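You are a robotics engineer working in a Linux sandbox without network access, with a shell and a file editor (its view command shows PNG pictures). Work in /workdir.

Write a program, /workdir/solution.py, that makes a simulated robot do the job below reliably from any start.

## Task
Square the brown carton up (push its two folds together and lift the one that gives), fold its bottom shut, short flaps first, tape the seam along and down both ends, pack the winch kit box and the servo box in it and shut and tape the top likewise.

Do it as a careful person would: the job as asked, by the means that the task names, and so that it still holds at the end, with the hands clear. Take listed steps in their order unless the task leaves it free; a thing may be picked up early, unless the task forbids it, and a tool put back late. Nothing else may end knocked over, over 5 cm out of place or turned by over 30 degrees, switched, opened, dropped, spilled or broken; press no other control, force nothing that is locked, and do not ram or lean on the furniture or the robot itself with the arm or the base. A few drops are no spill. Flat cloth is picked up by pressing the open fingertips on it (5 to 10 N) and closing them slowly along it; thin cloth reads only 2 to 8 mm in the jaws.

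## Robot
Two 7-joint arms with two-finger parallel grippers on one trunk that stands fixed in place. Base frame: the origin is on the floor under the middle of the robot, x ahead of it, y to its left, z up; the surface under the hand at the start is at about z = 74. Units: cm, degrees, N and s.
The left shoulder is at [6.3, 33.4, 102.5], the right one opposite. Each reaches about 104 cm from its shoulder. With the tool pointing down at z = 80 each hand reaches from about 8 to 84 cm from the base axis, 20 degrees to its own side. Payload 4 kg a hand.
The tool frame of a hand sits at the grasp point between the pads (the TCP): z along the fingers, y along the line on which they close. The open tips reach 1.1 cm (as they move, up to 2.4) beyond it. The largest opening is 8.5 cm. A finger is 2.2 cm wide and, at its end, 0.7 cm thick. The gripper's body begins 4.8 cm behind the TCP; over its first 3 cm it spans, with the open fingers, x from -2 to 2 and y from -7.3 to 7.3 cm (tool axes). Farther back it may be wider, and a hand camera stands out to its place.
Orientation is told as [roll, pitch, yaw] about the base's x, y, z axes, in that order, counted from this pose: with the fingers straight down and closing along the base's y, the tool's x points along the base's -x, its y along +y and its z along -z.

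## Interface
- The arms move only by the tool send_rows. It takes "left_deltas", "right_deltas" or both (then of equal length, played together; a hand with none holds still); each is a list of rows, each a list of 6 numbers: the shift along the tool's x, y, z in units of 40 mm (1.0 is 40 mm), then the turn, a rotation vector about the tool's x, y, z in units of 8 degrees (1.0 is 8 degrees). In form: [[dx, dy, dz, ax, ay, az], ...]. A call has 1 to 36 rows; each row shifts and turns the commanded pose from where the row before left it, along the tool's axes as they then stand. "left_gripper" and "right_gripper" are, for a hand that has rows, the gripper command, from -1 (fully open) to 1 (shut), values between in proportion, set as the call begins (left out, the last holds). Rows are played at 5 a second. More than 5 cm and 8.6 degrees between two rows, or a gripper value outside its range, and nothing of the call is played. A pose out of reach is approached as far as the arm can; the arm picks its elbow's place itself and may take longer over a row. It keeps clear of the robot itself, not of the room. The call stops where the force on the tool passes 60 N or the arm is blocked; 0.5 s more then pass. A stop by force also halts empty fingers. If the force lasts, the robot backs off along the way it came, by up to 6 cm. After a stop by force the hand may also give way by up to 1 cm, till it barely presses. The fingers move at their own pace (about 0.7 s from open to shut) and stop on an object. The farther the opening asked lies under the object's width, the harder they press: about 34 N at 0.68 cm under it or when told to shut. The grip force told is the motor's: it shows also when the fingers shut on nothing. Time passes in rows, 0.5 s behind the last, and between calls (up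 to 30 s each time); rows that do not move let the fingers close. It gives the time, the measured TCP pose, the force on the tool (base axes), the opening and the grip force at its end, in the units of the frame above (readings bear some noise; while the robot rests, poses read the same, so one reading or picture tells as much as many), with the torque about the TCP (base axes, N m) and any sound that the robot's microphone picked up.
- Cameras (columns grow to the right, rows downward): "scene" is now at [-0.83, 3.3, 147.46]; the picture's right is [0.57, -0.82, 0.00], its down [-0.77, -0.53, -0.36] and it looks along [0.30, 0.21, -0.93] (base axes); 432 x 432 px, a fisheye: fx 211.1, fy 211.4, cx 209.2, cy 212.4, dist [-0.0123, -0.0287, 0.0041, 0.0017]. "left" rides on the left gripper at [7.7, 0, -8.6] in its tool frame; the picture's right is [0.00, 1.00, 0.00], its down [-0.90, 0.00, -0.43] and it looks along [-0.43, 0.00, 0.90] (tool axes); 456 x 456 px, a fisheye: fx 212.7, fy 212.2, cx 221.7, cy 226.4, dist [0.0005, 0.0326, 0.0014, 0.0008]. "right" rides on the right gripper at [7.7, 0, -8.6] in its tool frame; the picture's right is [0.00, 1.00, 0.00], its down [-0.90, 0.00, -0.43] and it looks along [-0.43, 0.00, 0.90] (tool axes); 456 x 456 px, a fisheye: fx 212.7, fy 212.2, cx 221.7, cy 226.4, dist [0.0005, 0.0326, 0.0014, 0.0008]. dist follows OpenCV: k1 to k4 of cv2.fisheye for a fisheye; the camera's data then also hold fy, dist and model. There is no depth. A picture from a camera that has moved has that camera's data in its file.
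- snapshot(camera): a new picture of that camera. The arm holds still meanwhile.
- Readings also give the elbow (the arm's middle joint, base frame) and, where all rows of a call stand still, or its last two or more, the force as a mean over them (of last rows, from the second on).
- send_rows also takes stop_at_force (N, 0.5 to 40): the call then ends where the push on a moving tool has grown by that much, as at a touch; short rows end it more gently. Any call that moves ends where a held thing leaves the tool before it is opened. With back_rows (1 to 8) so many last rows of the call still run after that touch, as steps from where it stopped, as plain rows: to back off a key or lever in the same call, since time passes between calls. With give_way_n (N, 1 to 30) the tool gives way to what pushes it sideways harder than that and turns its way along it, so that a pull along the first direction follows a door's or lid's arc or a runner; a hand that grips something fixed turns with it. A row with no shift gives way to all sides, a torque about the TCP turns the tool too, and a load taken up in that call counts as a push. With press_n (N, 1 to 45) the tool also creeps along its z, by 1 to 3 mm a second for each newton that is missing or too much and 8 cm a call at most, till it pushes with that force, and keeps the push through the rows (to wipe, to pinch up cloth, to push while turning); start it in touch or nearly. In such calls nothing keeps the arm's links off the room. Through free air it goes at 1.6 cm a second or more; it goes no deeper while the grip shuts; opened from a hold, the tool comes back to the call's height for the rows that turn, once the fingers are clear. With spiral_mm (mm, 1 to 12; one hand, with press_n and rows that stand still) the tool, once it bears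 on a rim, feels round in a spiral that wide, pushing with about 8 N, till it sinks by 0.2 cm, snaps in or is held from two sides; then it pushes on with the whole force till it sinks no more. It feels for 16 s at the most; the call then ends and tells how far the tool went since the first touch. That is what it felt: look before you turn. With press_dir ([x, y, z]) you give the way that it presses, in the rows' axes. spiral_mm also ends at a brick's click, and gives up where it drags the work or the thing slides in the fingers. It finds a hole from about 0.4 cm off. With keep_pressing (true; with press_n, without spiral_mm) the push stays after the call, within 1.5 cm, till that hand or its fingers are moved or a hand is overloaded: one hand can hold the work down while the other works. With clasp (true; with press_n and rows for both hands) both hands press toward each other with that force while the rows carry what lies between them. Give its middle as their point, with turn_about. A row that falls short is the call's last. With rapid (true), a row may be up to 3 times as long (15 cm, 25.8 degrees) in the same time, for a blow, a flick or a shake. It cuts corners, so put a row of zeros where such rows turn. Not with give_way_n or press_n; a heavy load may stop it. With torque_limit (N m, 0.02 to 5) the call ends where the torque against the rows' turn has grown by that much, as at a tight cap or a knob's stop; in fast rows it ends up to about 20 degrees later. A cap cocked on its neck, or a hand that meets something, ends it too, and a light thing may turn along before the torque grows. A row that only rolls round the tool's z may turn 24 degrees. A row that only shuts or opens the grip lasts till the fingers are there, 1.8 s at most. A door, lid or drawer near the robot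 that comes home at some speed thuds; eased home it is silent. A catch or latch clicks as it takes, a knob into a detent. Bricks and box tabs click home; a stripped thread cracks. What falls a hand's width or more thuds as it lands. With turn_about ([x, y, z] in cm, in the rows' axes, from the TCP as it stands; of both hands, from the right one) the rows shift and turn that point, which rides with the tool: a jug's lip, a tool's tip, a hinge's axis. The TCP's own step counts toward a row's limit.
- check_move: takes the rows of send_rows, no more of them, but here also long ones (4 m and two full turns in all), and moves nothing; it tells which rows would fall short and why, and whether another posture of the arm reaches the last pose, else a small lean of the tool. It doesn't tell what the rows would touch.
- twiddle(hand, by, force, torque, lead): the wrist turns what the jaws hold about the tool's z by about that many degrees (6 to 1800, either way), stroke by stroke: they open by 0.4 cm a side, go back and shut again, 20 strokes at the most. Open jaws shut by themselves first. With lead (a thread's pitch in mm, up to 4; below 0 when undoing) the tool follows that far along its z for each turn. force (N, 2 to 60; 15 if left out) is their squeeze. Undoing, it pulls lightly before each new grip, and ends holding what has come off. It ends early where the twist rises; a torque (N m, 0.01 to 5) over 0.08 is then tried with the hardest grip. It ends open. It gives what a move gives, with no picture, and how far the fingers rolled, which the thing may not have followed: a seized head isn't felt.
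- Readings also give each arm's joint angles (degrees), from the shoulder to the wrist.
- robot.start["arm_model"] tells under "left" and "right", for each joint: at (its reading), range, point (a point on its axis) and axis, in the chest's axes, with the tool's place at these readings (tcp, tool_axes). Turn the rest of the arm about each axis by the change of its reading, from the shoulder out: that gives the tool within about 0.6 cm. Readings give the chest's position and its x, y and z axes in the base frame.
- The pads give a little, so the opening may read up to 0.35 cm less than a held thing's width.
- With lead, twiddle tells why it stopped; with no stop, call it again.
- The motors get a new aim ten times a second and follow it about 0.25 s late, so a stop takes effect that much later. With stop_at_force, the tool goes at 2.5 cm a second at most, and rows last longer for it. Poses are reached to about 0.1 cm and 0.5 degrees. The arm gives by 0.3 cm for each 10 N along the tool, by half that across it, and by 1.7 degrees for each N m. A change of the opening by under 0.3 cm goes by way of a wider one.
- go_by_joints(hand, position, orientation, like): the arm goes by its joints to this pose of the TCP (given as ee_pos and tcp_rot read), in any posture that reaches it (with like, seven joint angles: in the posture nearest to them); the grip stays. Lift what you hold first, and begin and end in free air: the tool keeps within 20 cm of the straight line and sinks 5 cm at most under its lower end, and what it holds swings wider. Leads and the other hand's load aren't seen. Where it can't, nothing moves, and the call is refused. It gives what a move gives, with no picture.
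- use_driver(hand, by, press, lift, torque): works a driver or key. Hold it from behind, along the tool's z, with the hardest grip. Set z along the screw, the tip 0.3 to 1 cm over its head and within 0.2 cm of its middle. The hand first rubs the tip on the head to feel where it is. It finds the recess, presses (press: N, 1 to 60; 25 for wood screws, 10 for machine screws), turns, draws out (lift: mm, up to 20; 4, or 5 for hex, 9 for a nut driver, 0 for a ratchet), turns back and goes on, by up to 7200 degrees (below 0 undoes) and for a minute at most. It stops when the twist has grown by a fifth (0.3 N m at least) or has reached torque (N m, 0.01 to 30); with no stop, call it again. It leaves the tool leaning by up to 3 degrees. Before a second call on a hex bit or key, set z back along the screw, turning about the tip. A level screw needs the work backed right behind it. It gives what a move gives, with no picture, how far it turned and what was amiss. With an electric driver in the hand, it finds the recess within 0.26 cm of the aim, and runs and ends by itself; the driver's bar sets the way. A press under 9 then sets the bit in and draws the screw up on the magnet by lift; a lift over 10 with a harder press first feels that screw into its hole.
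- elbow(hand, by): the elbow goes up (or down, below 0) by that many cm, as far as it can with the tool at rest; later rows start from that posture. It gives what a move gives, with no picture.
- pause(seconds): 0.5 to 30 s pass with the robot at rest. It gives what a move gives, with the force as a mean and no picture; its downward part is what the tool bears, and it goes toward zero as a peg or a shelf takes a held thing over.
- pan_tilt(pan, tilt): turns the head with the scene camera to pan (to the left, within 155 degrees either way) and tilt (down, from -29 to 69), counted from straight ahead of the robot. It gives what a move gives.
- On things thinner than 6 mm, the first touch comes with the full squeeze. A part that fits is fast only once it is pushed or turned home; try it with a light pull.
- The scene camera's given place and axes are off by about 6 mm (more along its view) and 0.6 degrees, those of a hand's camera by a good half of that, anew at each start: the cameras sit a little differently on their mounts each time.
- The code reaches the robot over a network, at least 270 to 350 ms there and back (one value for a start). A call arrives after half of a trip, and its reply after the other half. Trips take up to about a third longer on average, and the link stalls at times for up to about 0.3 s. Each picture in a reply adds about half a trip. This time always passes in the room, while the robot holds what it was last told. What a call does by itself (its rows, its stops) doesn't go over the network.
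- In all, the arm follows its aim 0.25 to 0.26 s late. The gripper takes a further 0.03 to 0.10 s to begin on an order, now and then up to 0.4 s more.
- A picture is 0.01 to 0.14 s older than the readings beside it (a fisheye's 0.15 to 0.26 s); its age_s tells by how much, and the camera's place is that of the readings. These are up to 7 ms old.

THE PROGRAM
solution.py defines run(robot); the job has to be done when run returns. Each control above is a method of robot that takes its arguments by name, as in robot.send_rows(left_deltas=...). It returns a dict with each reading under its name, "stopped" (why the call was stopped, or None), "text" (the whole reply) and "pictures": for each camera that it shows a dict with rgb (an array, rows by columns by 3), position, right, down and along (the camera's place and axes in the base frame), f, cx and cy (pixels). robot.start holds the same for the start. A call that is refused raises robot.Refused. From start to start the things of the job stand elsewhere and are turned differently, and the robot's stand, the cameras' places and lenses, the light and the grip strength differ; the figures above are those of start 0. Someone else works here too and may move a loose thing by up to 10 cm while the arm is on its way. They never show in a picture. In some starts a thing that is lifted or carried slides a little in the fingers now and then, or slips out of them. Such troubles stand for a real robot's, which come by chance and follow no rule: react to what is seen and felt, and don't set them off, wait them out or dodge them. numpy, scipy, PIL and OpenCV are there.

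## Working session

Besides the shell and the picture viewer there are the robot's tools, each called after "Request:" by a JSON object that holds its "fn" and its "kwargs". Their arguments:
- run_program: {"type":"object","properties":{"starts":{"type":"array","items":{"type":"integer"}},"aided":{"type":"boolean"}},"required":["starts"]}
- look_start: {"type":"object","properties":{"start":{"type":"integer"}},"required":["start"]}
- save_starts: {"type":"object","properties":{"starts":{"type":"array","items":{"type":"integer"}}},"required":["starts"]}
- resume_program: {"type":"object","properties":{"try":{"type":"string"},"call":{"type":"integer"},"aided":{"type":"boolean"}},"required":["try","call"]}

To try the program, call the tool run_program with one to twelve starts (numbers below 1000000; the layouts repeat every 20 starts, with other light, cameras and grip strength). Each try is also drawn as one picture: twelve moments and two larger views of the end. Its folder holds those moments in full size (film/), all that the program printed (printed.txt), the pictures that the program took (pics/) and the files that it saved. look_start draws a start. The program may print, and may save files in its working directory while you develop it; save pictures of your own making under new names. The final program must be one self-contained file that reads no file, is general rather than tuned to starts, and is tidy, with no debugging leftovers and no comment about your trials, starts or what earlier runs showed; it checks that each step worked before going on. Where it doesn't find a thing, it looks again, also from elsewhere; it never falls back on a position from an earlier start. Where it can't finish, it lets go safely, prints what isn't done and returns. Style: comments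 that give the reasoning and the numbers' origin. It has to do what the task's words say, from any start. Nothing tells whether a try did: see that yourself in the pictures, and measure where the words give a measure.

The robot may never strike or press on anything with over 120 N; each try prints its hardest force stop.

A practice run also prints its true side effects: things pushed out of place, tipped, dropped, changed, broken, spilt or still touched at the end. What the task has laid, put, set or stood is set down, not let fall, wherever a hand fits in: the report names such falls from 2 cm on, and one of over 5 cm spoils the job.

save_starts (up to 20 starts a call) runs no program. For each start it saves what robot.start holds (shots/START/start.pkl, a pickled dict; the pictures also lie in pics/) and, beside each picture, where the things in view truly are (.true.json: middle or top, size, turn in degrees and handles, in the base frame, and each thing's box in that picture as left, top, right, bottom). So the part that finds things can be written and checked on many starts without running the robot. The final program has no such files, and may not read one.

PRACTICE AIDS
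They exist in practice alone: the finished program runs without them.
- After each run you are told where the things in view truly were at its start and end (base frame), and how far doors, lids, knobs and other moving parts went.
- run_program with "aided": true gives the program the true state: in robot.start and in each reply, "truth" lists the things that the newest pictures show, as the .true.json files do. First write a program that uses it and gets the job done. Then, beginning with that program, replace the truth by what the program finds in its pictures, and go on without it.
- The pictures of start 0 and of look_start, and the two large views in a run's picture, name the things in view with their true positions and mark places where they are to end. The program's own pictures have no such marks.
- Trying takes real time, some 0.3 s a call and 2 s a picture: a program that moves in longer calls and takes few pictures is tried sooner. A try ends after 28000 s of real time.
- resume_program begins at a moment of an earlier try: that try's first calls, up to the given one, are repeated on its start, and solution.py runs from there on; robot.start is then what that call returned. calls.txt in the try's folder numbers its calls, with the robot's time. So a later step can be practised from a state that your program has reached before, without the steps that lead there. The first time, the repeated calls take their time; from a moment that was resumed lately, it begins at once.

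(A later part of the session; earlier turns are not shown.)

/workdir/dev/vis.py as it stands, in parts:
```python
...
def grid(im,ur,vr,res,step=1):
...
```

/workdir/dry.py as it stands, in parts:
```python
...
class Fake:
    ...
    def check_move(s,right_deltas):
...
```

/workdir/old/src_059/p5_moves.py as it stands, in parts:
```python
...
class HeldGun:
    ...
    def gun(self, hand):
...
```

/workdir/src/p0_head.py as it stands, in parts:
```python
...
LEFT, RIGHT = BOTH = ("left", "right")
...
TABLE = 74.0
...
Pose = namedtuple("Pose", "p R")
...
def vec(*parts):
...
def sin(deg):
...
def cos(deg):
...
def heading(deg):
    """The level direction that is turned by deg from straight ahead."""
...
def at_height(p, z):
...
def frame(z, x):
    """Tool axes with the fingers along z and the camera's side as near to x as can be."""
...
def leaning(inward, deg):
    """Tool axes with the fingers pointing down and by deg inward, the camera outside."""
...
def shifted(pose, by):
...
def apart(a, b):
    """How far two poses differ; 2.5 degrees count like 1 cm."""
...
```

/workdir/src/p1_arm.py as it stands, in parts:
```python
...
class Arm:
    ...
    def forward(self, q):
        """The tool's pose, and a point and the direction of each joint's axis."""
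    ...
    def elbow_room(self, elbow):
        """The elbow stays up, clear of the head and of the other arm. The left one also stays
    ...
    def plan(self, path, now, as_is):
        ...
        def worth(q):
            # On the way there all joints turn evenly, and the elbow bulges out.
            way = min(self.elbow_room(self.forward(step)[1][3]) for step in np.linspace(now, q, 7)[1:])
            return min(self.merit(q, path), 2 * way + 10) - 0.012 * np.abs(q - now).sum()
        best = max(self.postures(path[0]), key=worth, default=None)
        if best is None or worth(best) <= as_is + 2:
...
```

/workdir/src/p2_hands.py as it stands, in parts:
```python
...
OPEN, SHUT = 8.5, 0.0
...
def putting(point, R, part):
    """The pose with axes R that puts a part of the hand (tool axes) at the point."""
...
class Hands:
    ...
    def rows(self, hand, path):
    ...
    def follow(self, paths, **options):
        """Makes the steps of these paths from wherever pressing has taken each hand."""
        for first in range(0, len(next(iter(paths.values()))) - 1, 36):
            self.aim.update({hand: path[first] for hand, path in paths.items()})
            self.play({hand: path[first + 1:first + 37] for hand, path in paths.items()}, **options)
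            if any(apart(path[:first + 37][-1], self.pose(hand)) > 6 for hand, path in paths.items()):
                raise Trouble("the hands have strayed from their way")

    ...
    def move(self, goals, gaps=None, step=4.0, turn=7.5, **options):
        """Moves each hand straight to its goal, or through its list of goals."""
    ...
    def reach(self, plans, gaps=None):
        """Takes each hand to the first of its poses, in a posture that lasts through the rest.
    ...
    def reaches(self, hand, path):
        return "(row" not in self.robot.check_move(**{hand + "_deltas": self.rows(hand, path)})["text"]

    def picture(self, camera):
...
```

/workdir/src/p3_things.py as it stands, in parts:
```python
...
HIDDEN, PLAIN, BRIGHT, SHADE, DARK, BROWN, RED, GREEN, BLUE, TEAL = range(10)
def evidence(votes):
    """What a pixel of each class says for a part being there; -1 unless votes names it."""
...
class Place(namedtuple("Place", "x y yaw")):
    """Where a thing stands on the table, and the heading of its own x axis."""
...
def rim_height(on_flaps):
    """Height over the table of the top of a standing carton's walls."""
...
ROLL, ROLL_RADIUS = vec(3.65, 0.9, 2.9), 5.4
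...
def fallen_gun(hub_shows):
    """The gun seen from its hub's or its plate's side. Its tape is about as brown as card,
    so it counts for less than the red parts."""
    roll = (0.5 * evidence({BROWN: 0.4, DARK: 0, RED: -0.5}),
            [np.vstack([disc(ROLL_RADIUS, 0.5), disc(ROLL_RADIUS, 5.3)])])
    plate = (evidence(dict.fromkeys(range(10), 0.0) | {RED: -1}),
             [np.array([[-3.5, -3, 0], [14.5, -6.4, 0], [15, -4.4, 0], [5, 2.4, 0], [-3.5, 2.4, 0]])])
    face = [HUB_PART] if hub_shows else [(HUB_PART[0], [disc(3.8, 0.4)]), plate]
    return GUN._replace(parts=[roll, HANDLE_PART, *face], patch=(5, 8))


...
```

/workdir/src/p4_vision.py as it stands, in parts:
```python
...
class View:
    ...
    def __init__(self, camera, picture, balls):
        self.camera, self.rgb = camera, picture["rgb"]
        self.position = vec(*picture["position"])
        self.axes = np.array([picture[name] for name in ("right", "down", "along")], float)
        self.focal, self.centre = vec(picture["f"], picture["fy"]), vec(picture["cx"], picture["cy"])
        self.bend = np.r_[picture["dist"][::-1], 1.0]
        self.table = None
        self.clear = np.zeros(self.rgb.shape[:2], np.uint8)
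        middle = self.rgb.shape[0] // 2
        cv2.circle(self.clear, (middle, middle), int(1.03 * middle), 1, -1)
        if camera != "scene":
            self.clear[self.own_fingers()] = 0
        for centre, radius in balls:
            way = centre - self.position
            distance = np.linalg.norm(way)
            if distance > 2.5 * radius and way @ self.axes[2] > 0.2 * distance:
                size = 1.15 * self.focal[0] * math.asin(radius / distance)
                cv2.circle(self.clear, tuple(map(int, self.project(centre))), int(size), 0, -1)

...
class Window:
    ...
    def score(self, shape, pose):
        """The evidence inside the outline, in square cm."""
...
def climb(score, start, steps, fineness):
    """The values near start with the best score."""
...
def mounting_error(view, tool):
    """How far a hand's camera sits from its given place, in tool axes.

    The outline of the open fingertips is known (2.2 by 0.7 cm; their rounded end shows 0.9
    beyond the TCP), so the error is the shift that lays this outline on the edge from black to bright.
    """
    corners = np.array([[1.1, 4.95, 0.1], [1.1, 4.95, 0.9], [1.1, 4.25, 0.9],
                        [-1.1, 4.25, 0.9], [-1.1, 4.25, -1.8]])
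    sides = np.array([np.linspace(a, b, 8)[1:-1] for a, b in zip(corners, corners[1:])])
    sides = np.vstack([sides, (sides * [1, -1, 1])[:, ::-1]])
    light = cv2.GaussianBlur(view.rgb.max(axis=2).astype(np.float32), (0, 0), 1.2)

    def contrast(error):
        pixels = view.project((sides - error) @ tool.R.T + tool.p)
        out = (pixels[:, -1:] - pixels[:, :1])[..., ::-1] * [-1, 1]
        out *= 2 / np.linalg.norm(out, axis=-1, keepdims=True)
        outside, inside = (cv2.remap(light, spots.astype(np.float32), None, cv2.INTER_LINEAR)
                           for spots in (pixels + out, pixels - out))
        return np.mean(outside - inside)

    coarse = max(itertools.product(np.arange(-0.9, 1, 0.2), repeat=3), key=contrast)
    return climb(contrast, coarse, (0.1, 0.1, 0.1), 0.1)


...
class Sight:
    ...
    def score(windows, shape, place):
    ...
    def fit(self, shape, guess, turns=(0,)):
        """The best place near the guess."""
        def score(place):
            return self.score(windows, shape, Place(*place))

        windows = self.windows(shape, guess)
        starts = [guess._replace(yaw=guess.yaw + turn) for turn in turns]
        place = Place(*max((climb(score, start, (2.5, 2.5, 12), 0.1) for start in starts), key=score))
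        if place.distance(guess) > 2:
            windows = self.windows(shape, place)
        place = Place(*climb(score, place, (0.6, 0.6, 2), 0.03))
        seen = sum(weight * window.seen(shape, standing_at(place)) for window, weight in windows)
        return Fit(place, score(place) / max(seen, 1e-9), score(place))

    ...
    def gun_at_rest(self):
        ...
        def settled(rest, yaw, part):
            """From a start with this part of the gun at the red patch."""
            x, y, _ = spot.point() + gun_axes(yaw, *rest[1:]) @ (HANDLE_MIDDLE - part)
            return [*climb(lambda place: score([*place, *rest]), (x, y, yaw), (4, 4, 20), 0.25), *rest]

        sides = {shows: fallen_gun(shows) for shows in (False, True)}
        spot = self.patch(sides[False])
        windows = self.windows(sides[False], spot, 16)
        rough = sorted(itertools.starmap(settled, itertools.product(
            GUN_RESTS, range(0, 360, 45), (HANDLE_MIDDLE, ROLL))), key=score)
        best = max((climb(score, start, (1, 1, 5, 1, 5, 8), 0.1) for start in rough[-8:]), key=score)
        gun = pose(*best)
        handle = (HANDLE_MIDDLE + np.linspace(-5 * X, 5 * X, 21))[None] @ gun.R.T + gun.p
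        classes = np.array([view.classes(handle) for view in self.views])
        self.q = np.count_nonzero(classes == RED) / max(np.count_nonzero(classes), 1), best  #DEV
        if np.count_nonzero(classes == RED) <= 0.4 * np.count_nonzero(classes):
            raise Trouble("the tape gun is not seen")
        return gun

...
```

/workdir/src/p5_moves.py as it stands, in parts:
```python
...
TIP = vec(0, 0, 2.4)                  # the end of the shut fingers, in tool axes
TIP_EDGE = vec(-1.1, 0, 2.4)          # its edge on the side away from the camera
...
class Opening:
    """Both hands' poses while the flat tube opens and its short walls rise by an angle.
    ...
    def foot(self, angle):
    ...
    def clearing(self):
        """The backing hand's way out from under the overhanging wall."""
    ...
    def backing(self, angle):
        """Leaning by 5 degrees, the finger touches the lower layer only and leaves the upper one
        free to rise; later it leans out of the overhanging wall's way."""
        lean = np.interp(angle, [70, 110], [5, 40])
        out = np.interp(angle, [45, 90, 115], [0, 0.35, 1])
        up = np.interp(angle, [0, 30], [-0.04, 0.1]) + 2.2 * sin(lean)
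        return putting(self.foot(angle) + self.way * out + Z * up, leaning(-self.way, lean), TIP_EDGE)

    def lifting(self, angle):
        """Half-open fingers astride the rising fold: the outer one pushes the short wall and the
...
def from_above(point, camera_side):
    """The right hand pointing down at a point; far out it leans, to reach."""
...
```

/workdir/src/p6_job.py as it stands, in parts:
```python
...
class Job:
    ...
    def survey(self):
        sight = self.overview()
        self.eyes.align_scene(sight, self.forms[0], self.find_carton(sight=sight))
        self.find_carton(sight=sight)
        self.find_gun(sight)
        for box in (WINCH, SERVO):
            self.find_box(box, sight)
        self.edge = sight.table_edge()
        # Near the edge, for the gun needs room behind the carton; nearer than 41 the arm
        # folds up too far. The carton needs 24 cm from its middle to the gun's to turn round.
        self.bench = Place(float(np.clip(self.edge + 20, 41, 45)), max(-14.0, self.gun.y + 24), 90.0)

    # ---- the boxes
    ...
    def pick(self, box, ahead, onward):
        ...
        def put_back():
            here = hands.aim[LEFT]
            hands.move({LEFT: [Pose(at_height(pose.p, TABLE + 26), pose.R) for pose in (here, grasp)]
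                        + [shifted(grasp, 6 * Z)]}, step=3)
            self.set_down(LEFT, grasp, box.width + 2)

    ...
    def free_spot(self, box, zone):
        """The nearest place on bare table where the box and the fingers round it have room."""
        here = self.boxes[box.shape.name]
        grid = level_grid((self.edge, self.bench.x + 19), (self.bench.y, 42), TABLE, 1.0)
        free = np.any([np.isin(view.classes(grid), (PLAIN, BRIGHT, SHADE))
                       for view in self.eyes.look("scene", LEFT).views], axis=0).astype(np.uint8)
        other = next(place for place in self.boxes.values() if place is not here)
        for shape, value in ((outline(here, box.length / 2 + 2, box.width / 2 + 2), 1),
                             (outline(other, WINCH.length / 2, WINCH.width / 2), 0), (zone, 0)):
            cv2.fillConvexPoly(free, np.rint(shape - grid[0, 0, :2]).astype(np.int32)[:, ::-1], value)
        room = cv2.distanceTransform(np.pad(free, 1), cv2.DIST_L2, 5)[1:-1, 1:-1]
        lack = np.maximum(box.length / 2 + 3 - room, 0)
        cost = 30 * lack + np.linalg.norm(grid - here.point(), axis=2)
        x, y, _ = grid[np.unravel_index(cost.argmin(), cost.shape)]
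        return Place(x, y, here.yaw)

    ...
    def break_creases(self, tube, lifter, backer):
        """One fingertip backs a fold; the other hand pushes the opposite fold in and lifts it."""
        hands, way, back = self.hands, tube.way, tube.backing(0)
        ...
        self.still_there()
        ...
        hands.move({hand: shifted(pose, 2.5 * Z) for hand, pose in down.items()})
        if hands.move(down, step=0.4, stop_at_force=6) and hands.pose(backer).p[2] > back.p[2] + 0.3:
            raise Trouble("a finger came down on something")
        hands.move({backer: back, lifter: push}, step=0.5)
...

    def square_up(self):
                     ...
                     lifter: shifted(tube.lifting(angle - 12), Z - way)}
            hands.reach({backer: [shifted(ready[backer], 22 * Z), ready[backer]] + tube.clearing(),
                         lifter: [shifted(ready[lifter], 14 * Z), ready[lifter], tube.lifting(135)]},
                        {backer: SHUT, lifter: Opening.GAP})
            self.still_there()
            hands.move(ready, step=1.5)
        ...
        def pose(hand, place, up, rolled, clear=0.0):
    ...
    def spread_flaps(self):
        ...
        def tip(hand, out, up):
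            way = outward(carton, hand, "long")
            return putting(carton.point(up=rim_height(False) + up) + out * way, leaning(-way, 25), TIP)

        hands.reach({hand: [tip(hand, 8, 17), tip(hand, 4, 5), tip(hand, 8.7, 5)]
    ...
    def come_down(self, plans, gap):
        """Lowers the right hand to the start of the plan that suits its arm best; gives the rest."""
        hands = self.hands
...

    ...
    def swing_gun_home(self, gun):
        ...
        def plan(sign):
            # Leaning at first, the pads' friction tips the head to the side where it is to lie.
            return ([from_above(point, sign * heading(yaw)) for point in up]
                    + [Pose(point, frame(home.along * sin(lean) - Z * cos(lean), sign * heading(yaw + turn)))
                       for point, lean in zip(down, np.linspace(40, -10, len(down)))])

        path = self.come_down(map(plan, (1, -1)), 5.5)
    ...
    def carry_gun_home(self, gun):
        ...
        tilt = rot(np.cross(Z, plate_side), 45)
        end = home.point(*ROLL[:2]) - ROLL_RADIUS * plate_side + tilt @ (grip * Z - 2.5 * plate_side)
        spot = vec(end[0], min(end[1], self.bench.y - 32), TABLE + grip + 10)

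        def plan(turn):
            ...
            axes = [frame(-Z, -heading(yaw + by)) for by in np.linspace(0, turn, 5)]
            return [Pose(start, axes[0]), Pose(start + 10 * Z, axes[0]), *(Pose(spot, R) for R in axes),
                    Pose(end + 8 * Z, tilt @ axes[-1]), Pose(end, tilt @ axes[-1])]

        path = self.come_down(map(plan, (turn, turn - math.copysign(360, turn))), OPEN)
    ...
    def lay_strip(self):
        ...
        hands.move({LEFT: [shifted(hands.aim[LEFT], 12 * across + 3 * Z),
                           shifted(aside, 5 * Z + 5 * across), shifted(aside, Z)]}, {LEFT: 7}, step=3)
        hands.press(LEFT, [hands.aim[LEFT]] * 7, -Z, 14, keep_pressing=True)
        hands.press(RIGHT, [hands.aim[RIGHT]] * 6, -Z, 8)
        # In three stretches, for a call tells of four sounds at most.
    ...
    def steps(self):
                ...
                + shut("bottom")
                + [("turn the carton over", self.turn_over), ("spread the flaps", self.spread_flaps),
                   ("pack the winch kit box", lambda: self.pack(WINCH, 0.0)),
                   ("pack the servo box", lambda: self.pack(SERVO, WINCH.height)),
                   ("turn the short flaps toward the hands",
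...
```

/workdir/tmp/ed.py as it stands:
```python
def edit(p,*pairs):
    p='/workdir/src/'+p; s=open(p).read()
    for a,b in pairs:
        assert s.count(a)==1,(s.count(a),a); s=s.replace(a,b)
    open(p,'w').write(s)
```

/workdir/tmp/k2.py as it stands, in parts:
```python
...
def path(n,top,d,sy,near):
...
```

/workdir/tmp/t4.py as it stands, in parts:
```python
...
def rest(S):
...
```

```bash
cd /workdir && python3 - <<'EOF'
import sys; sys.path.insert(0,'tmp')
from ed import edit
edit('p1_arm.py',
("""            way = min(self.elbow_room(self.forward(step)[1][3]) for step in np.linspace(now, q, 7)[1:])
""","""            way = min(self.elbow_room(self.forward(step)[1][3])
                      for step in np.linspace(now, q, 7)[1:])
"""))
edit('p2_hands.py',
("""            if any(apart(path[:first + 37][-1], self.pose(hand)) > 6 for hand, path in paths.items()):
""","""            if any(apart(paths[hand][:first + 37][-1], self.pose(hand)) > 6 for hand in paths):
"""),
("""        return "(row" not in self.robot.check_move(**{hand + "_deltas": self.rows(hand, path)})["text"]
""","""        reply = self.robot.check_move(**{hand + "_deltas": self.rows(hand, path)})
        return "(row" not in reply["text"]      # it names each row that falls short
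"""))
edit('p3_things.py',
("""    plate = (evidence(dict.fromkeys(range(10), 0.0) | {RED: -1}),
             [np.array([[-3.5, -3, 0], [14.5, -6.4, 0], [15, -4.4, 0], [5, 2.4, 0], [-3.5, 2.4, 0]])])
""","""    corners = np.array([[-3.5, -3, 0], [14.5, -6.4, 0], [15, -4.4, 0], [5, 2.4, 0], [-3.5, 2.4, 0]])
    plate = (evidence(dict.fromkeys(range(10), 0.0) | {RED: -1}), [corners])
"""))
edit('p4_vision.py',
("""        self.focal, self.centre = vec(picture["f"], picture["fy"]), vec(picture["cx"], picture["cy"])
""","""        self.focal = vec(picture["f"], picture["fy"])
        self.centre = vec(picture["cx"], picture["cy"])
"""),
("""    beyond the TCP), so the error is the shift that lays this outline on the edge from black to bright.
""","""    beyond the TCP), so the error is the shift that lays it on the edge from black to bright.
"""),
("""        place = Place(*max((climb(score, start, (2.5, 2.5, 12), 0.1) for start in starts), key=score))
""","""        place = Place(*max((climb(score, at, (2.5, 2.5, 12), 0.1) for at in starts), key=score))
"""),
("""            return [*climb(lambda place: score([*place, *rest]), (x, y, yaw), (4, 4, 20), 0.25), *rest]
""","""            return [*climb(lambda at: score([*at, *rest]), (x, y, yaw), (4, 4, 20), 0.25), *rest]
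"""),
("""        best = max((climb(score, start, (1, 1, 5, 1, 5, 8), 0.1) for start in rough[-8:]), key=score)
""","""        best = max((climb(score, at, (1, 1, 5, 1, 5, 8), 0.1) for at in rough[-8:]), key=score)
"""))
edit('p5_moves.py',
("""        return putting(self.foot(angle) + self.way * out + Z * up, leaning(-self.way, lean), TIP_EDGE)
""","""        point = self.foot(angle) + self.way * out + Z * up
        return putting(point, leaning(-self.way, lean), TIP_EDGE)
"""))
edit('p6_job.py',
("""        self.bench = Place(float(np.clip(self.edge + 20, 41, 45)), max(-14.0, self.gun.y + 24), 90.0)
""","""        self.bench = Place(float(np.clip(self.edge + 20, 41, 45)), max(-14, self.gun.y + 24), 90)
"""),
("""            here = hands.aim[LEFT]
            hands.move({LEFT: [Pose(at_height(pose.p, TABLE + 26), pose.R) for pose in (here, grasp)]
                        + [shifted(grasp, 6 * Z)]}, step=3)
""","""            high = [Pose(at_height(p, TABLE + 26), R) for p, R in (hands.aim[LEFT], grasp)]
            hands.move({LEFT: high + [shifted(grasp, 6 * Z)]}, step=3)
"""),
("""            cv2.fillConvexPoly(free, np.rint(shape - grid[0, 0, :2]).astype(np.int32)[:, ::-1], value)
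""","""            cells = np.rint(shape - grid[0, 0, :2]).astype(np.int32)
            cv2.fillConvexPoly(free, cells[:, ::-1], value)
"""),
("""        if hands.move(down, step=0.4, stop_at_force=6) and hands.pose(backer).p[2] > back.p[2] + 0.3:
""","""        touched = hands.move(down, step=0.4, stop_at_force=6)
        if touched and hands.pose(backer).p[2] > back.p[2] + 0.3:
"""),
("""            hands.reach({backer: [shifted(ready[backer], 22 * Z), ready[backer]] + tube.clearing(),
                         lifter: [shifted(ready[lifter], 14 * Z), ready[lifter], tube.lifting(135)]},
                        {backer: SHUT, lifter: Opening.GAP})
""","""            plans = {backer: [shifted(ready[backer], 22 * Z), ready[backer]] + tube.clearing(),
                     lifter: [shifted(ready[lifter], 14 * Z), ready[lifter], tube.lifting(135)]}
            hands.reach(plans, {backer: SHUT, lifter: Opening.GAP})
"""),
("""            return putting(carton.point(up=rim_height(False) + up) + out * way, leaning(-way, 25), TIP)
""","""            point = carton.point(up=rim_height(False) + up) + out * way
            return putting(point, leaning(-way, 25), TIP)
"""),
("""Lowers the right hand to the start of the plan that suits its arm best; gives the rest.""","""Lowers the right hand to the start of the plan that suits it best; gives the rest."""),
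("""            return ([from_above(point, sign * heading(yaw)) for point in up]
                    + [Pose(point, frame(home.along * sin(lean) - Z * cos(lean), sign * heading(yaw + turn)))
                       for point, lean in zip(down, np.linspace(40, -10, len(down)))])
""","""            axes = [frame(home.along * sin(lean) - Z * cos(lean), sign * heading(yaw + turn))
                    for lean in np.linspace(40, -10, len(down))]
            return [from_above(p, sign * heading(yaw)) for p in up] + list(map(Pose, down, axes))
"""),
("""        end = home.point(*ROLL[:2]) - ROLL_RADIUS * plate_side + tilt @ (grip * Z - 2.5 * plate_side)
""","""        foot = home.point(*ROLL[:2]) - ROLL_RADIUS * plate_side
        end = foot + tilt @ (grip * Z - 2.5 * plate_side)
"""),
("""            return [Pose(start, axes[0]), Pose(start + 10 * Z, axes[0]), *(Pose(spot, R) for R in axes),
                    Pose(end + 8 * Z, tilt @ axes[-1]), Pose(end, tilt @ axes[-1])]
""","""            return ([Pose(start + up * Z, axes[0]) for up in (0, 10)]
                    + [Pose(spot, R) for R in axes]
                    + [Pose(end + up * Z, tilt @ axes[-1]) for up in (8, 0)])
"""),
("""                           shifted(aside, 5 * Z + 5 * across), shifted(aside, Z)]}, {LEFT: 7}, step=3)
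""","""                           shifted(aside, 5 * Z + 5 * across), shifted(aside, Z)]},
                   {LEFT: 7}, step=3)
"""),
("""                + [("turn the carton over", self.turn_over), ("spread the flaps", self.spread_flaps),
""","""                + [("turn the carton over", self.turn_over),
                   ("spread the flaps", self.spread_flaps),
"""))
EOF
awk 'length>100 {print FILENAME": "FNR": "$0}' src/p*.py; ./rs.py; python3 smoke.py | tail -12
```

```text
checked
  #12 20s send3  L[40.0,26.0,106.0] F[-0.4,-0.1,-0.6] g8.49 q[10,5,10,100,-13,75,-87] 
PRINT Trouble: the left hand fell 4 cm short.
  #13 20s send3  L[40.0,26.0,106.0] F[-0.4,-0.1,-0.6] g8.49 q[10,5,10,100,-13,75,-87] 
PRINT Trouble: the left hand fell 4 cm short.
  #14 20s send3  L[40.0,26.0,106.0] F[-0.4,-0.1,-0.6] g8.49 q[10,5,10,100,-13,75,-87] 
PRINT Trouble: the left hand fell 4 cm short.
  #15 20s send3  L[40.0,26.0,106.0] F[-0.4,-0.1,-0.6] g8.49 q[10,5,10,100,-13,75,-87] 
PRINT Trouble: the left hand fell 4 cm short.
FAILED square the carton up
  #16 look backW=178 
backW=178 | red [45.6, -65.6, 76.9] y5 t0 | win [32.4, -7.8, 76.2] y12 t0 | ser [48.7, -4.5, 75.8] y142 t0 
```

Request:
{"fn": "run_program", "kwargs": {"starts": [46,54,69,70], "aided": true}}

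```text
start 46: the program ran to its end; ended at 1303 s after 547 calls; force stops 0; side effects: none; picture: runs/073_start46/film.png
truly, at the start (base frame, cm): brown carton middle [51.9, -14.1, 74.2], turned -110.0 degrees; winch kit box middle [40.1, 3.4, 76.2], turned -172.0 degrees; brown carton inside top [47.7, -12.6, 81.8], turned -110.0 degrees; servo box middle [41.7, 13.4, 75.8], turned 92.0 degrees; brown carton back top flap middle [55.1, -31.3, 75.1], turned to 0.0 degrees (shut 90.0, open 0.0); brown carton back wall middle [46.8, -28.2, 75.1], turned to 178.0 degrees (shut 90.0, open 0.0); brown carton back bottom flap middle [38.4, -25.2, 75.1], turned to 0.0 degrees (shut 90.0, open 0.0); brown carton front top flap middle [60.2, -17.2, 74.2], turned to 0.0 degrees (shut 90.0, open 0.0); red tape gun middle [47.4, -53.1, 76.9], turned 0.0 degrees; brown carton left top flap middle [61.1, -13.7, 74.8], turned to 0.0 degrees (shut 90.0, open 0.0); brown carton left wall middle [53.1, -10.8, 74.8], turned to 2.0 degrees (shut 90.0, open 0.0); carton leaflet middle [83.2, -34.8, 87.3], turned -97.0 degrees; brown carton front bottom flap middle [43.5, -11.1, 74.2], turned to 0.0 degrees (shut 90.0, open 0.0); brown carton left bottom flap middle [45.1, -8.0, 74.8], turned to 0.0 degrees (shut 90.0, open 0.0); teal club t-shirt middle [80.1, 18.2, 77.8]
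truly, at the end (base frame, cm): brown carton middle [46.3, -21.8, 79.2], turned -174.0 degrees; brown carton front top flap middle [45.9, -18.0, 84.3], turned to 90.4 degrees (shut 90.0, open 0.0); brown carton back top flap middle [45.1, -10.3, 84.3], turned to 90.5 degrees (shut 90.0, open 0.0); brown carton back wall middle [44.7, -6.5, 79.2], turned to 90.2 degrees (shut 90.0, open 0.0); brown carton right top flap middle [38.2, -14.8, 83.7], turned to 93.0 degrees (shut 90.0, open 0.0); red tape gun middle [47.4, -53.4, 76.9], turned 0.0 degrees; brown carton right wall middle [34.4, -15.2, 79.2], turned to 89.8 degrees (shut 90.0, open 0.0)
truly, parts that move: brown carton back top flap turns from 90 (shut) to 0 (open) degrees: 0 at the start, -7.2 to 90.5 on the way, 90.5 at the end; brown carton back wall turns from 90 (shut) to 0 (open) degrees: 178 at the start, 45 to 178 on the way, 90.2 at the end; brown carton back bottom flap turns from 90 (shut) to 0 (open) degrees: 0 at the start, 0 to 90.4 on the way, 90 at the end; brown carton front top flap turns from 90 (shut) to 0 (open) degrees: 0 at the start, -6.5 to 90.5 on the way, 90.4 at the end; brown carton left top flap turns from 90 (shut) to 0 (open) degrees: 0 at the start, 0 to 170.1 on the way, 93.2 at the end; brown carton left wall turns from 90 (shut) to 0 (open) degrees: 2 at the start, 2 to 135 on the way, 89.9 at the end; brown carton front bottom flap turns from 90 (shut) to 0 (open) degrees: 0 at the start, 0 to 90.4 on the way, 90 at the end; brown carton left bottom flap turns from 90 (shut) to 0 (open) degrees: 0 at the start, 0 to 172 on the way, 91.1 at the end

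start 54: the program ran to its end; ended at 923 s after 389 calls; force stops 0; side effects: none; picture: runs/073_start54/film.png
truly, at the start (base frame, cm): brown carton middle [43.9, -7.2, 74.2], turned -89.0 degrees; winch kit box middle [36.8, 18.1, 76.2], turned 114.0 degrees; brown carton inside top [39.4, -7.2, 81.8], turned -89.0 degrees; servo box middle [49.4, 14.4, 75.8], turned -34.0 degrees; brown carton back top flap middle [53.0, -22.0, 75.1], turned to 0.0 degrees (shut 90.0, open 0.0); carton leaflet middle [70.9, -12.9, 87.3], turned -84.0 degrees; brown carton back wall middle [44.1, -22.2, 75.1], turned to 178.0 degrees (shut 90.0, open 0.0); brown carton front top flap middle [52.8, -7.0, 74.2], turned to 0.0 degrees (shut 90.0, open 0.0); brown carton left top flap middle [52.3, -3.5, 74.8], turned to 0.0 degrees (shut 90.0, open 0.0); brown carton left wall middle [43.8, -3.7, 74.8], turned to 2.0 degrees (shut 90.0, open 0.0); brown carton back bottom flap middle [35.2, -22.3, 75.1], turned to 0.0 degrees (shut 90.0, open 0.0); brown carton front bottom flap middle [35.0, -7.3, 74.2], turned to 0.0 degrees (shut 90.0, open 0.0); brown carton left bottom flap middle [35.4, -3.8, 74.8], turned to 0.0 degrees (shut 90.0, open 0.0); red tape gun middle [46.9, -45.5, 76.9], turned 10.0 degrees; teal club t-shirt middle [75.1, 28.1, 77.8]
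truly, at the end (base frame, cm): brown carton middle [43.2, -21.6, 79.2], turned -175.0 degrees; brown carton front top flap middle [42.8, -17.8, 84.3], turned to 90.3 degrees (shut 90.0, open 0.0); brown carton back top flap middle [41.6, -10.1, 84.3], turned to 90.4 degrees (shut 90.0, open 0.0); red tape gun middle [47.4, -45.1, 76.9], turned 9.0 degrees; brown carton back wall middle [41.2, -6.3, 79.2], turned to 92.0 degrees (shut 90.0, open 0.0); brown carton right top flap middle [34.9, -14.5, 83.8], turned to 92.1 degrees (shut 90.0, open 0.0); brown carton right wall middle [31.1, -15.0, 79.2], turned to 88.0 degrees (shut 90.0, open 0.0); carton leaflet middle [70.9, -12.9, 87.3], turned -84.0 degrees
truly, parts that move: brown carton back top flap turns from 90 (shut) to 0 (open) degrees: 0 at the start, -7.9 to 90.4 on the way, 90.4 at the end; brown carton back wall turns from 90 (shut) to 0 (open) degrees: 178 at the start, 45.2 to 178 on the way, 92 at the end; brown carton front top flap turns from 90 (shut) to 0 (open) degrees: 0 at the start, -8 to 90.4 on the way, 90.3 at the end; brown carton left top flap turns from 90 (shut) to 0 (open) degrees: 0 at the start, 0 to 169.1 on the way, 92.7 at the end; brown carton left wall turns from 90 (shut) to 0 (open) degrees: 2 at the start, 2 to 134.8 on the way, 88 at the end; brown carton back bottom flap turns from 90 (shut) to 0 (open) degrees: 0 at the start, -1.3 to 90.5 on the way, 90.2 at the end; brown carton front bottom flap turns from 90 (shut) to 0 (open) degrees: 0 at the start, -1.1 to 90.4 on the way, 90 at the end; brown carton left bottom flap turns from 90 (shut) to 0 (open) degrees: 0 at the start, 0 to 169.7 on the way, 89.7 at the end

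start 69: the program ran to its end; ended at 912 s after 387 calls; force stops 0; side effects: none; picture: runs/073_start69/film.png
truly, at the start (base frame, cm): brown carton middle [49.3, -5.7, 74.2], turned -89.0 degrees; winch kit box middle [34.0, 11.0, 76.2], turned -11.0 degrees; brown carton inside top [44.9, -5.7, 81.8], turned -89.0 degrees; servo box middle [42.3, 20.9, 75.8], turned 145.0 degrees; brown carton back wall middle [49.5, -20.6, 75.1], turned to 178.0 degrees (shut 90.0, open 0.0); brown carton back top flap middle [58.4, -20.5, 75.1], turned to 0.0 degrees (shut 90.0, open 0.0); brown carton back bottom flap middle [40.6, -20.8, 75.1], turned to 0.0 degrees (shut 90.0, open 0.0); brown carton front top flap middle [58.2, -5.5, 74.2], turned to 0.0 degrees (shut 90.0, open 0.0); brown carton left wall middle [49.3, -2.1, 74.8], turned to 2.0 degrees (shut 90.0, open 0.0); brown carton left top flap middle [57.8, -2.0, 74.8], turned to 0.0 degrees (shut 90.0, open 0.0); brown carton front bottom flap middle [40.4, -5.8, 74.2], turned to 0.0 degrees (shut 90.0, open 0.0); brown carton left bottom flap middle [40.8, -2.3, 74.8], turned to 0.0 degrees (shut 90.0, open 0.0); carton leaflet middle [78.7, -16.4, 87.3], turned -85.0 degrees; red tape gun middle [44.6, -47.5, 76.9], turned 24.0 degrees; teal club t-shirt middle [75.1, 28.2, 77.8]
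truly, at the end (base frame, cm): brown carton middle [43.5, -21.6, 79.2], turned -174.0 degrees; brown carton front top flap middle [43.1, -17.8, 84.3], turned to 90.3 degrees (shut 90.0, open 0.0); brown carton back top flap middle [41.9, -10.2, 84.3], turned to 90.3 degrees (shut 90.0, open 0.0); red tape gun middle [44.5, -47.6, 76.9], turned 24.0 degrees; brown carton back wall middle [41.5, -6.4, 79.2], turned to 91.8 degrees (shut 90.0, open 0.0); brown carton right top flap middle [35.1, -14.6, 83.9], turned to 90.9 degrees (shut 90.0, open 0.0); brown carton right wall middle [31.3, -15.1, 79.2], turned to 88.2 degrees (shut 90.0, open 0.0)
truly, parts that move: brown carton back wall turns from 90 (shut) to 0 (open) degrees: 178 at the start, 45 to 178 on the way, 91.8 at the end; brown carton back top flap turns from 90 (shut) to 0 (open) degrees: 0 at the start, -7.2 to 90.4 on the way, 90.3 at the end; brown carton back bottom flap turns from 90 (shut) to 0 (open) degrees: 0 at the start, 0 to 90.5 on the way, 90.1 at the end; brown carton front top flap turns from 90 (shut) to 0 (open) degrees: 0 at the start, -7 to 90.4 on the way, 90.3 at the end; brown carton left wall turns from 90 (shut) to 0 (open) degrees: 2 at the start, 2 to 135 on the way, 88.2 at the end; brown carton left top flap turns from 90 (shut) to 0 (open) degrees: 0 at the start, 0 to 169.1 on the way, 91.9 at the end; brown carton front bottom flap turns from 90 (shut) to 0 (open) degrees: 0 at the start, -0.6 to 90.4 on the way, 90 at the end; brown carton left bottom flap turns from 90 (shut) to 0 (open) degrees: 0 at the start, 0 to 165.6 on the way, 89.7 at the end

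start 70: the program ran to its end; ended at 866 s after 366 calls; force stops 0; side effects: none; picture: runs/073_start70/film.png
truly, at the start (base frame, cm): brown carton middle [35.5, -1.2, 74.2], turned -66.0 degrees; winch kit box middle [38.3, 20.2, 76.2], turned -20.0 degrees; brown carton inside top [31.4, -3.0, 81.8], turned -66.0 degrees; servo box middle [42.9, 33.4, 75.8], turned -145.0 degrees; carton leaflet middle [68.3, -6.6, 87.3], turned -76.0 degrees; brown carton back top flap middle [49.6, -11.4, 75.1], turned to 0.0 degrees (shut 90.0, open 0.0); brown carton back wall middle [41.5, -14.9, 75.1], turned to 178.0 degrees (shut 90.0, open 0.0); brown carton back bottom flap middle [33.3, -18.5, 75.1], turned to 0.0 degrees (shut 90.0, open 0.0); brown carton front top flap middle [43.6, 2.4, 74.2], turned to 0.0 degrees (shut 90.0, open 0.0); brown carton left top flap middle [41.9, 5.4, 74.8], turned to 0.0 degrees (shut 90.0, open 0.0); brown carton left wall middle [34.1, 2.1, 74.8], turned to 2.0 degrees (shut 90.0, open 0.0); teal club t-shirt middle [70.1, 33.2, 77.8]; brown carton front bottom flap middle [27.3, -4.7, 74.2], turned to 0.0 degrees (shut 90.0, open 0.0); red tape gun middle [43.5, -43.2, 76.9], turned -4.0 degrees; brown carton left bottom flap middle [26.3, -1.3, 74.8], turned to 0.0 degrees (shut 90.0, open 0.0)
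truly, at the end (base frame, cm): brown carton middle [39.1, -21.7, 79.2], turned -174.0 degrees; brown carton front top flap middle [38.7, -17.9, 84.3], turned to 90.3 degrees (shut 90.0, open 0.0); brown carton back top flap middle [37.6, -10.2, 84.3], turned to 90.4 degrees (shut 90.0, open 0.0); red tape gun middle [43.8, -43.1, 76.9], turned -4.0 degrees; brown carton back wall middle [37.3, -6.4, 79.2], turned to 91.3 degrees (shut 90.0, open 0.0); brown carton right top flap middle [30.8, -14.7, 83.8], turned to 92.3 degrees (shut 90.0, open 0.0); brown carton left wall middle [49.3, -12.9, 79.2], turned to 88.7 degrees (shut 90.0, open 0.0); brown carton right wall middle [27.1, -15.1, 79.2], turned to 88.7 degrees (shut 90.0, open 0.0); carton leaflet middle [68.3, -6.6, 87.3], turned -76.0 degrees
truly, parts that move: brown carton back top flap turns from 90 (shut) to 0 (open) degrees: 0 at the start, -6.9 to 90.4 on the way, 90.4 at the end; brown carton back wall turns from 90 (shut) to 0 (open) degrees: 178 at the start, 45 to 178 on the way, 91.3 at the end; brown carton back bottom flap turns from 90 (shut) to 0 (open) degrees: 0 at the start, 0 to 90.3 on the way, 90.1 at the end; brown carton front top flap turns from 90 (shut) to 0 (open) degrees: 0 at the start, -7 to 90.4 on the way, 90.3 at the end; brown carton left top flap turns from 90 (shut) to 0 (open) degrees: 0 at the start, 0 to 169.1 on the way, 92.7 at the end; brown carton left wall turns from 90 (shut) to 0 (open) degrees: 2 at the start, 2 to 135 on the way, 88.7 at the end; brown carton front bottom flap turns from 90 (shut) to 0 (open) degrees: 0 at the start, -0.7 to 90.3 on the way, 90 at the end; brown carton left bottom flap turns from 90 (shut) to 0 (open) degrees: 0 at the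 start, 0 to 172 on the way, 92.2 at the end
```

```bash
cd /workdir; cat dg.sh; ./dg.sh 073; grep -H "PRINT\|^== " runs/073_start46/log.txt | cut -c1-160
```

```text
#!/bin/bash
# digest of a run: step times, troubles, end state
for d in /workdir/runs/$1*; do echo "## ${d##*/}"; awk '/^== [0-9]/{s=$2; printf "%s:%s ", $2, $NF; next} /^PRINT|^FAILED|REFUSED|Error|^== END|heard: .*(thud|crack)/{printf "\n  [%s] %s\n", s, substr($0,1,230)}' $d/log.txt | sed 's/t=//g' | grep -v '^$'; grep -i "force" $d/printed.txt | head -3; done
## 073_start46
0:0 1:29 2:187 3:233 4:266 5:292 6:311 
  [6]   #198 450s send12  R[47.8,-38.6,89.6] F[-0.3,0.3,0.3] g0.0 q[-62,74,-39,81,-28,87,17] !! heard: thud
  [6] PRINT Trouble: the load slipped out of the hand.
  [6] PRINT Trouble: a finger met the tape gun.
  [6] PRINT Trouble: the load slipped out of the hand.
  [6] PRINT Trouble: the load slipped out of the hand.
  [6] PRINT Trouble: the load slipped out of the hand.
7:813 8:853 9:872 
  [9] PRINT Trouble: the load slipped out of the hand.
10:954 11:1009 12:1037 13:1069 14:1096 15:1116 
  [15] == END 1276 backB=90 backT=90 backW=90 frontB=90 frontT=90 leftB=91 leftT=93 leftW=90 rightB=90 rightT=93 rightW=90 | bro [46.3, -21.8, 79.2] y-174 t90 | red [47.4, -53.4, 76.9] y0 t0 | win [45.2, -14.6, 76.5] y-84 t0 | ser [45.
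## 073_start54
0:0 1:28 2:153 3:198 4:230 5:257 6:278 7:440 8:491 9:508 10:564 11:617 12:644 13:678 14:706 15:726 
  [15] == END 896 backB=90 backT=90 backW=92 frontB=90 frontT=90 leftB=90 leftT=93 leftW=88 rightB=91 rightT=92 rightW=88 | bro [43.2, -21.6, 79.2] y-175 t90 | red [47.4, -45.1, 76.9] y9 t0 | win [42.6, -13.6, 76.6] y96 t0 | ser [42.7,
## 073_start69
0:0 1:28 2:154 3:199 4:231 5:257 6:276 7:441 8:482 9:500 10:557 11:608 12:635 13:667 14:694 15:714 
  [15] == END 886 backB=90 backT=90 backW=92 frontB=90 frontT=90 leftB=90 leftT=92 leftW=88 rightB=92 rightT=91 rightW=88 | bro [43.5, -21.6, 79.2] y-174 t90 | red [44.5, -47.6, 76.9] y24 t0 | win [42.5, -13.0, 76.6] y-84 t0 | ser [42.
## 073_start70
0:0 1:26 2:126 3:169 4:194 5:222 6:242 7:402 8:443 9:461 10:517 11:564 12:592 13:627 14:654 15:675 
  [15] == END 836 backB=90 backT=90 backW=91 frontB=90 frontT=90 leftB=92 leftT=93 leftW=89 rightB=90 rightT=92 rightW=89 | bro [39.1, -21.7, 79.2] y-174 t90 | red [43.8, -43.1, 76.9] y-4 t0 | win [38.5, -13.7, 76.6] y-86 t0 | ser [38.
runs/073_start46/log.txt:== 0 find the things call 0 t=0
runs/073_start46/log.txt:== 1 square the carton up call 7 t=29
runs/073_start46/log.txt:== 2 stand the carton up call 82 t=187
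runs/073_start46/log.txt:== 3 fold the bottom's short flaps call 100 t=233
runs/073_start46/log.txt:== 4 turn the seam toward the robot call 115 t=266
runs/073_start46/log.txt:== 5 fold the bottom's long flaps call 129 t=292
runs/073_start46/log.txt:== 6 tape the bottom call 141 t=311
runs/073_start46/log.txt:PRINT Trouble: the load slipped out of the hand.
runs/073_start46/log.txt:PRINT Trouble: a finger met the tape gun.
runs/073_start46/log.txt:PRINT Trouble: the load slipped out of the hand.
runs/073_start46/log.txt:PRINT Trouble: the load slipped out of the hand.
runs/073_start46/log.txt:PRINT Trouble: the load slipped out of the hand.
runs/073_start46/log.txt:== 7 turn the carton over call 328 t=813
runs/073_start46/log.txt:== 8 spread the flaps call 345 t=853
runs/073_start46/log.txt:== 9 pack the winch kit box call 356 t=872
runs/073_start46/log.txt:PRINT Trouble: the load slipped out of the hand.
runs/073_start46/log.txt:== 10 pack the servo box call 398 t=954
runs/073_start46/log.txt:== 11 turn the short flaps toward the hands call 422 t=1009
runs/073_start46/log.txt:== 12 fold the top's short flaps call 436 t=1037
runs/073_start46/log.txt:== 13 turn the seam toward the robot call 451 t=1069
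runs/073_start46/log.txt:== 14 fold the top's long flaps call 465 t=1096
runs/073_start46/log.txt:== 15 tape the top call 477 t=1116
runs/073_start46/log.txt:== END t=1276 backB=90 backT=90 backW=90 frontB=90 frontT=90 leftB=91 leftT=93 leftW=90 rightB=90 rightT=93 rightW=90 | bro [46.3, -21.
```

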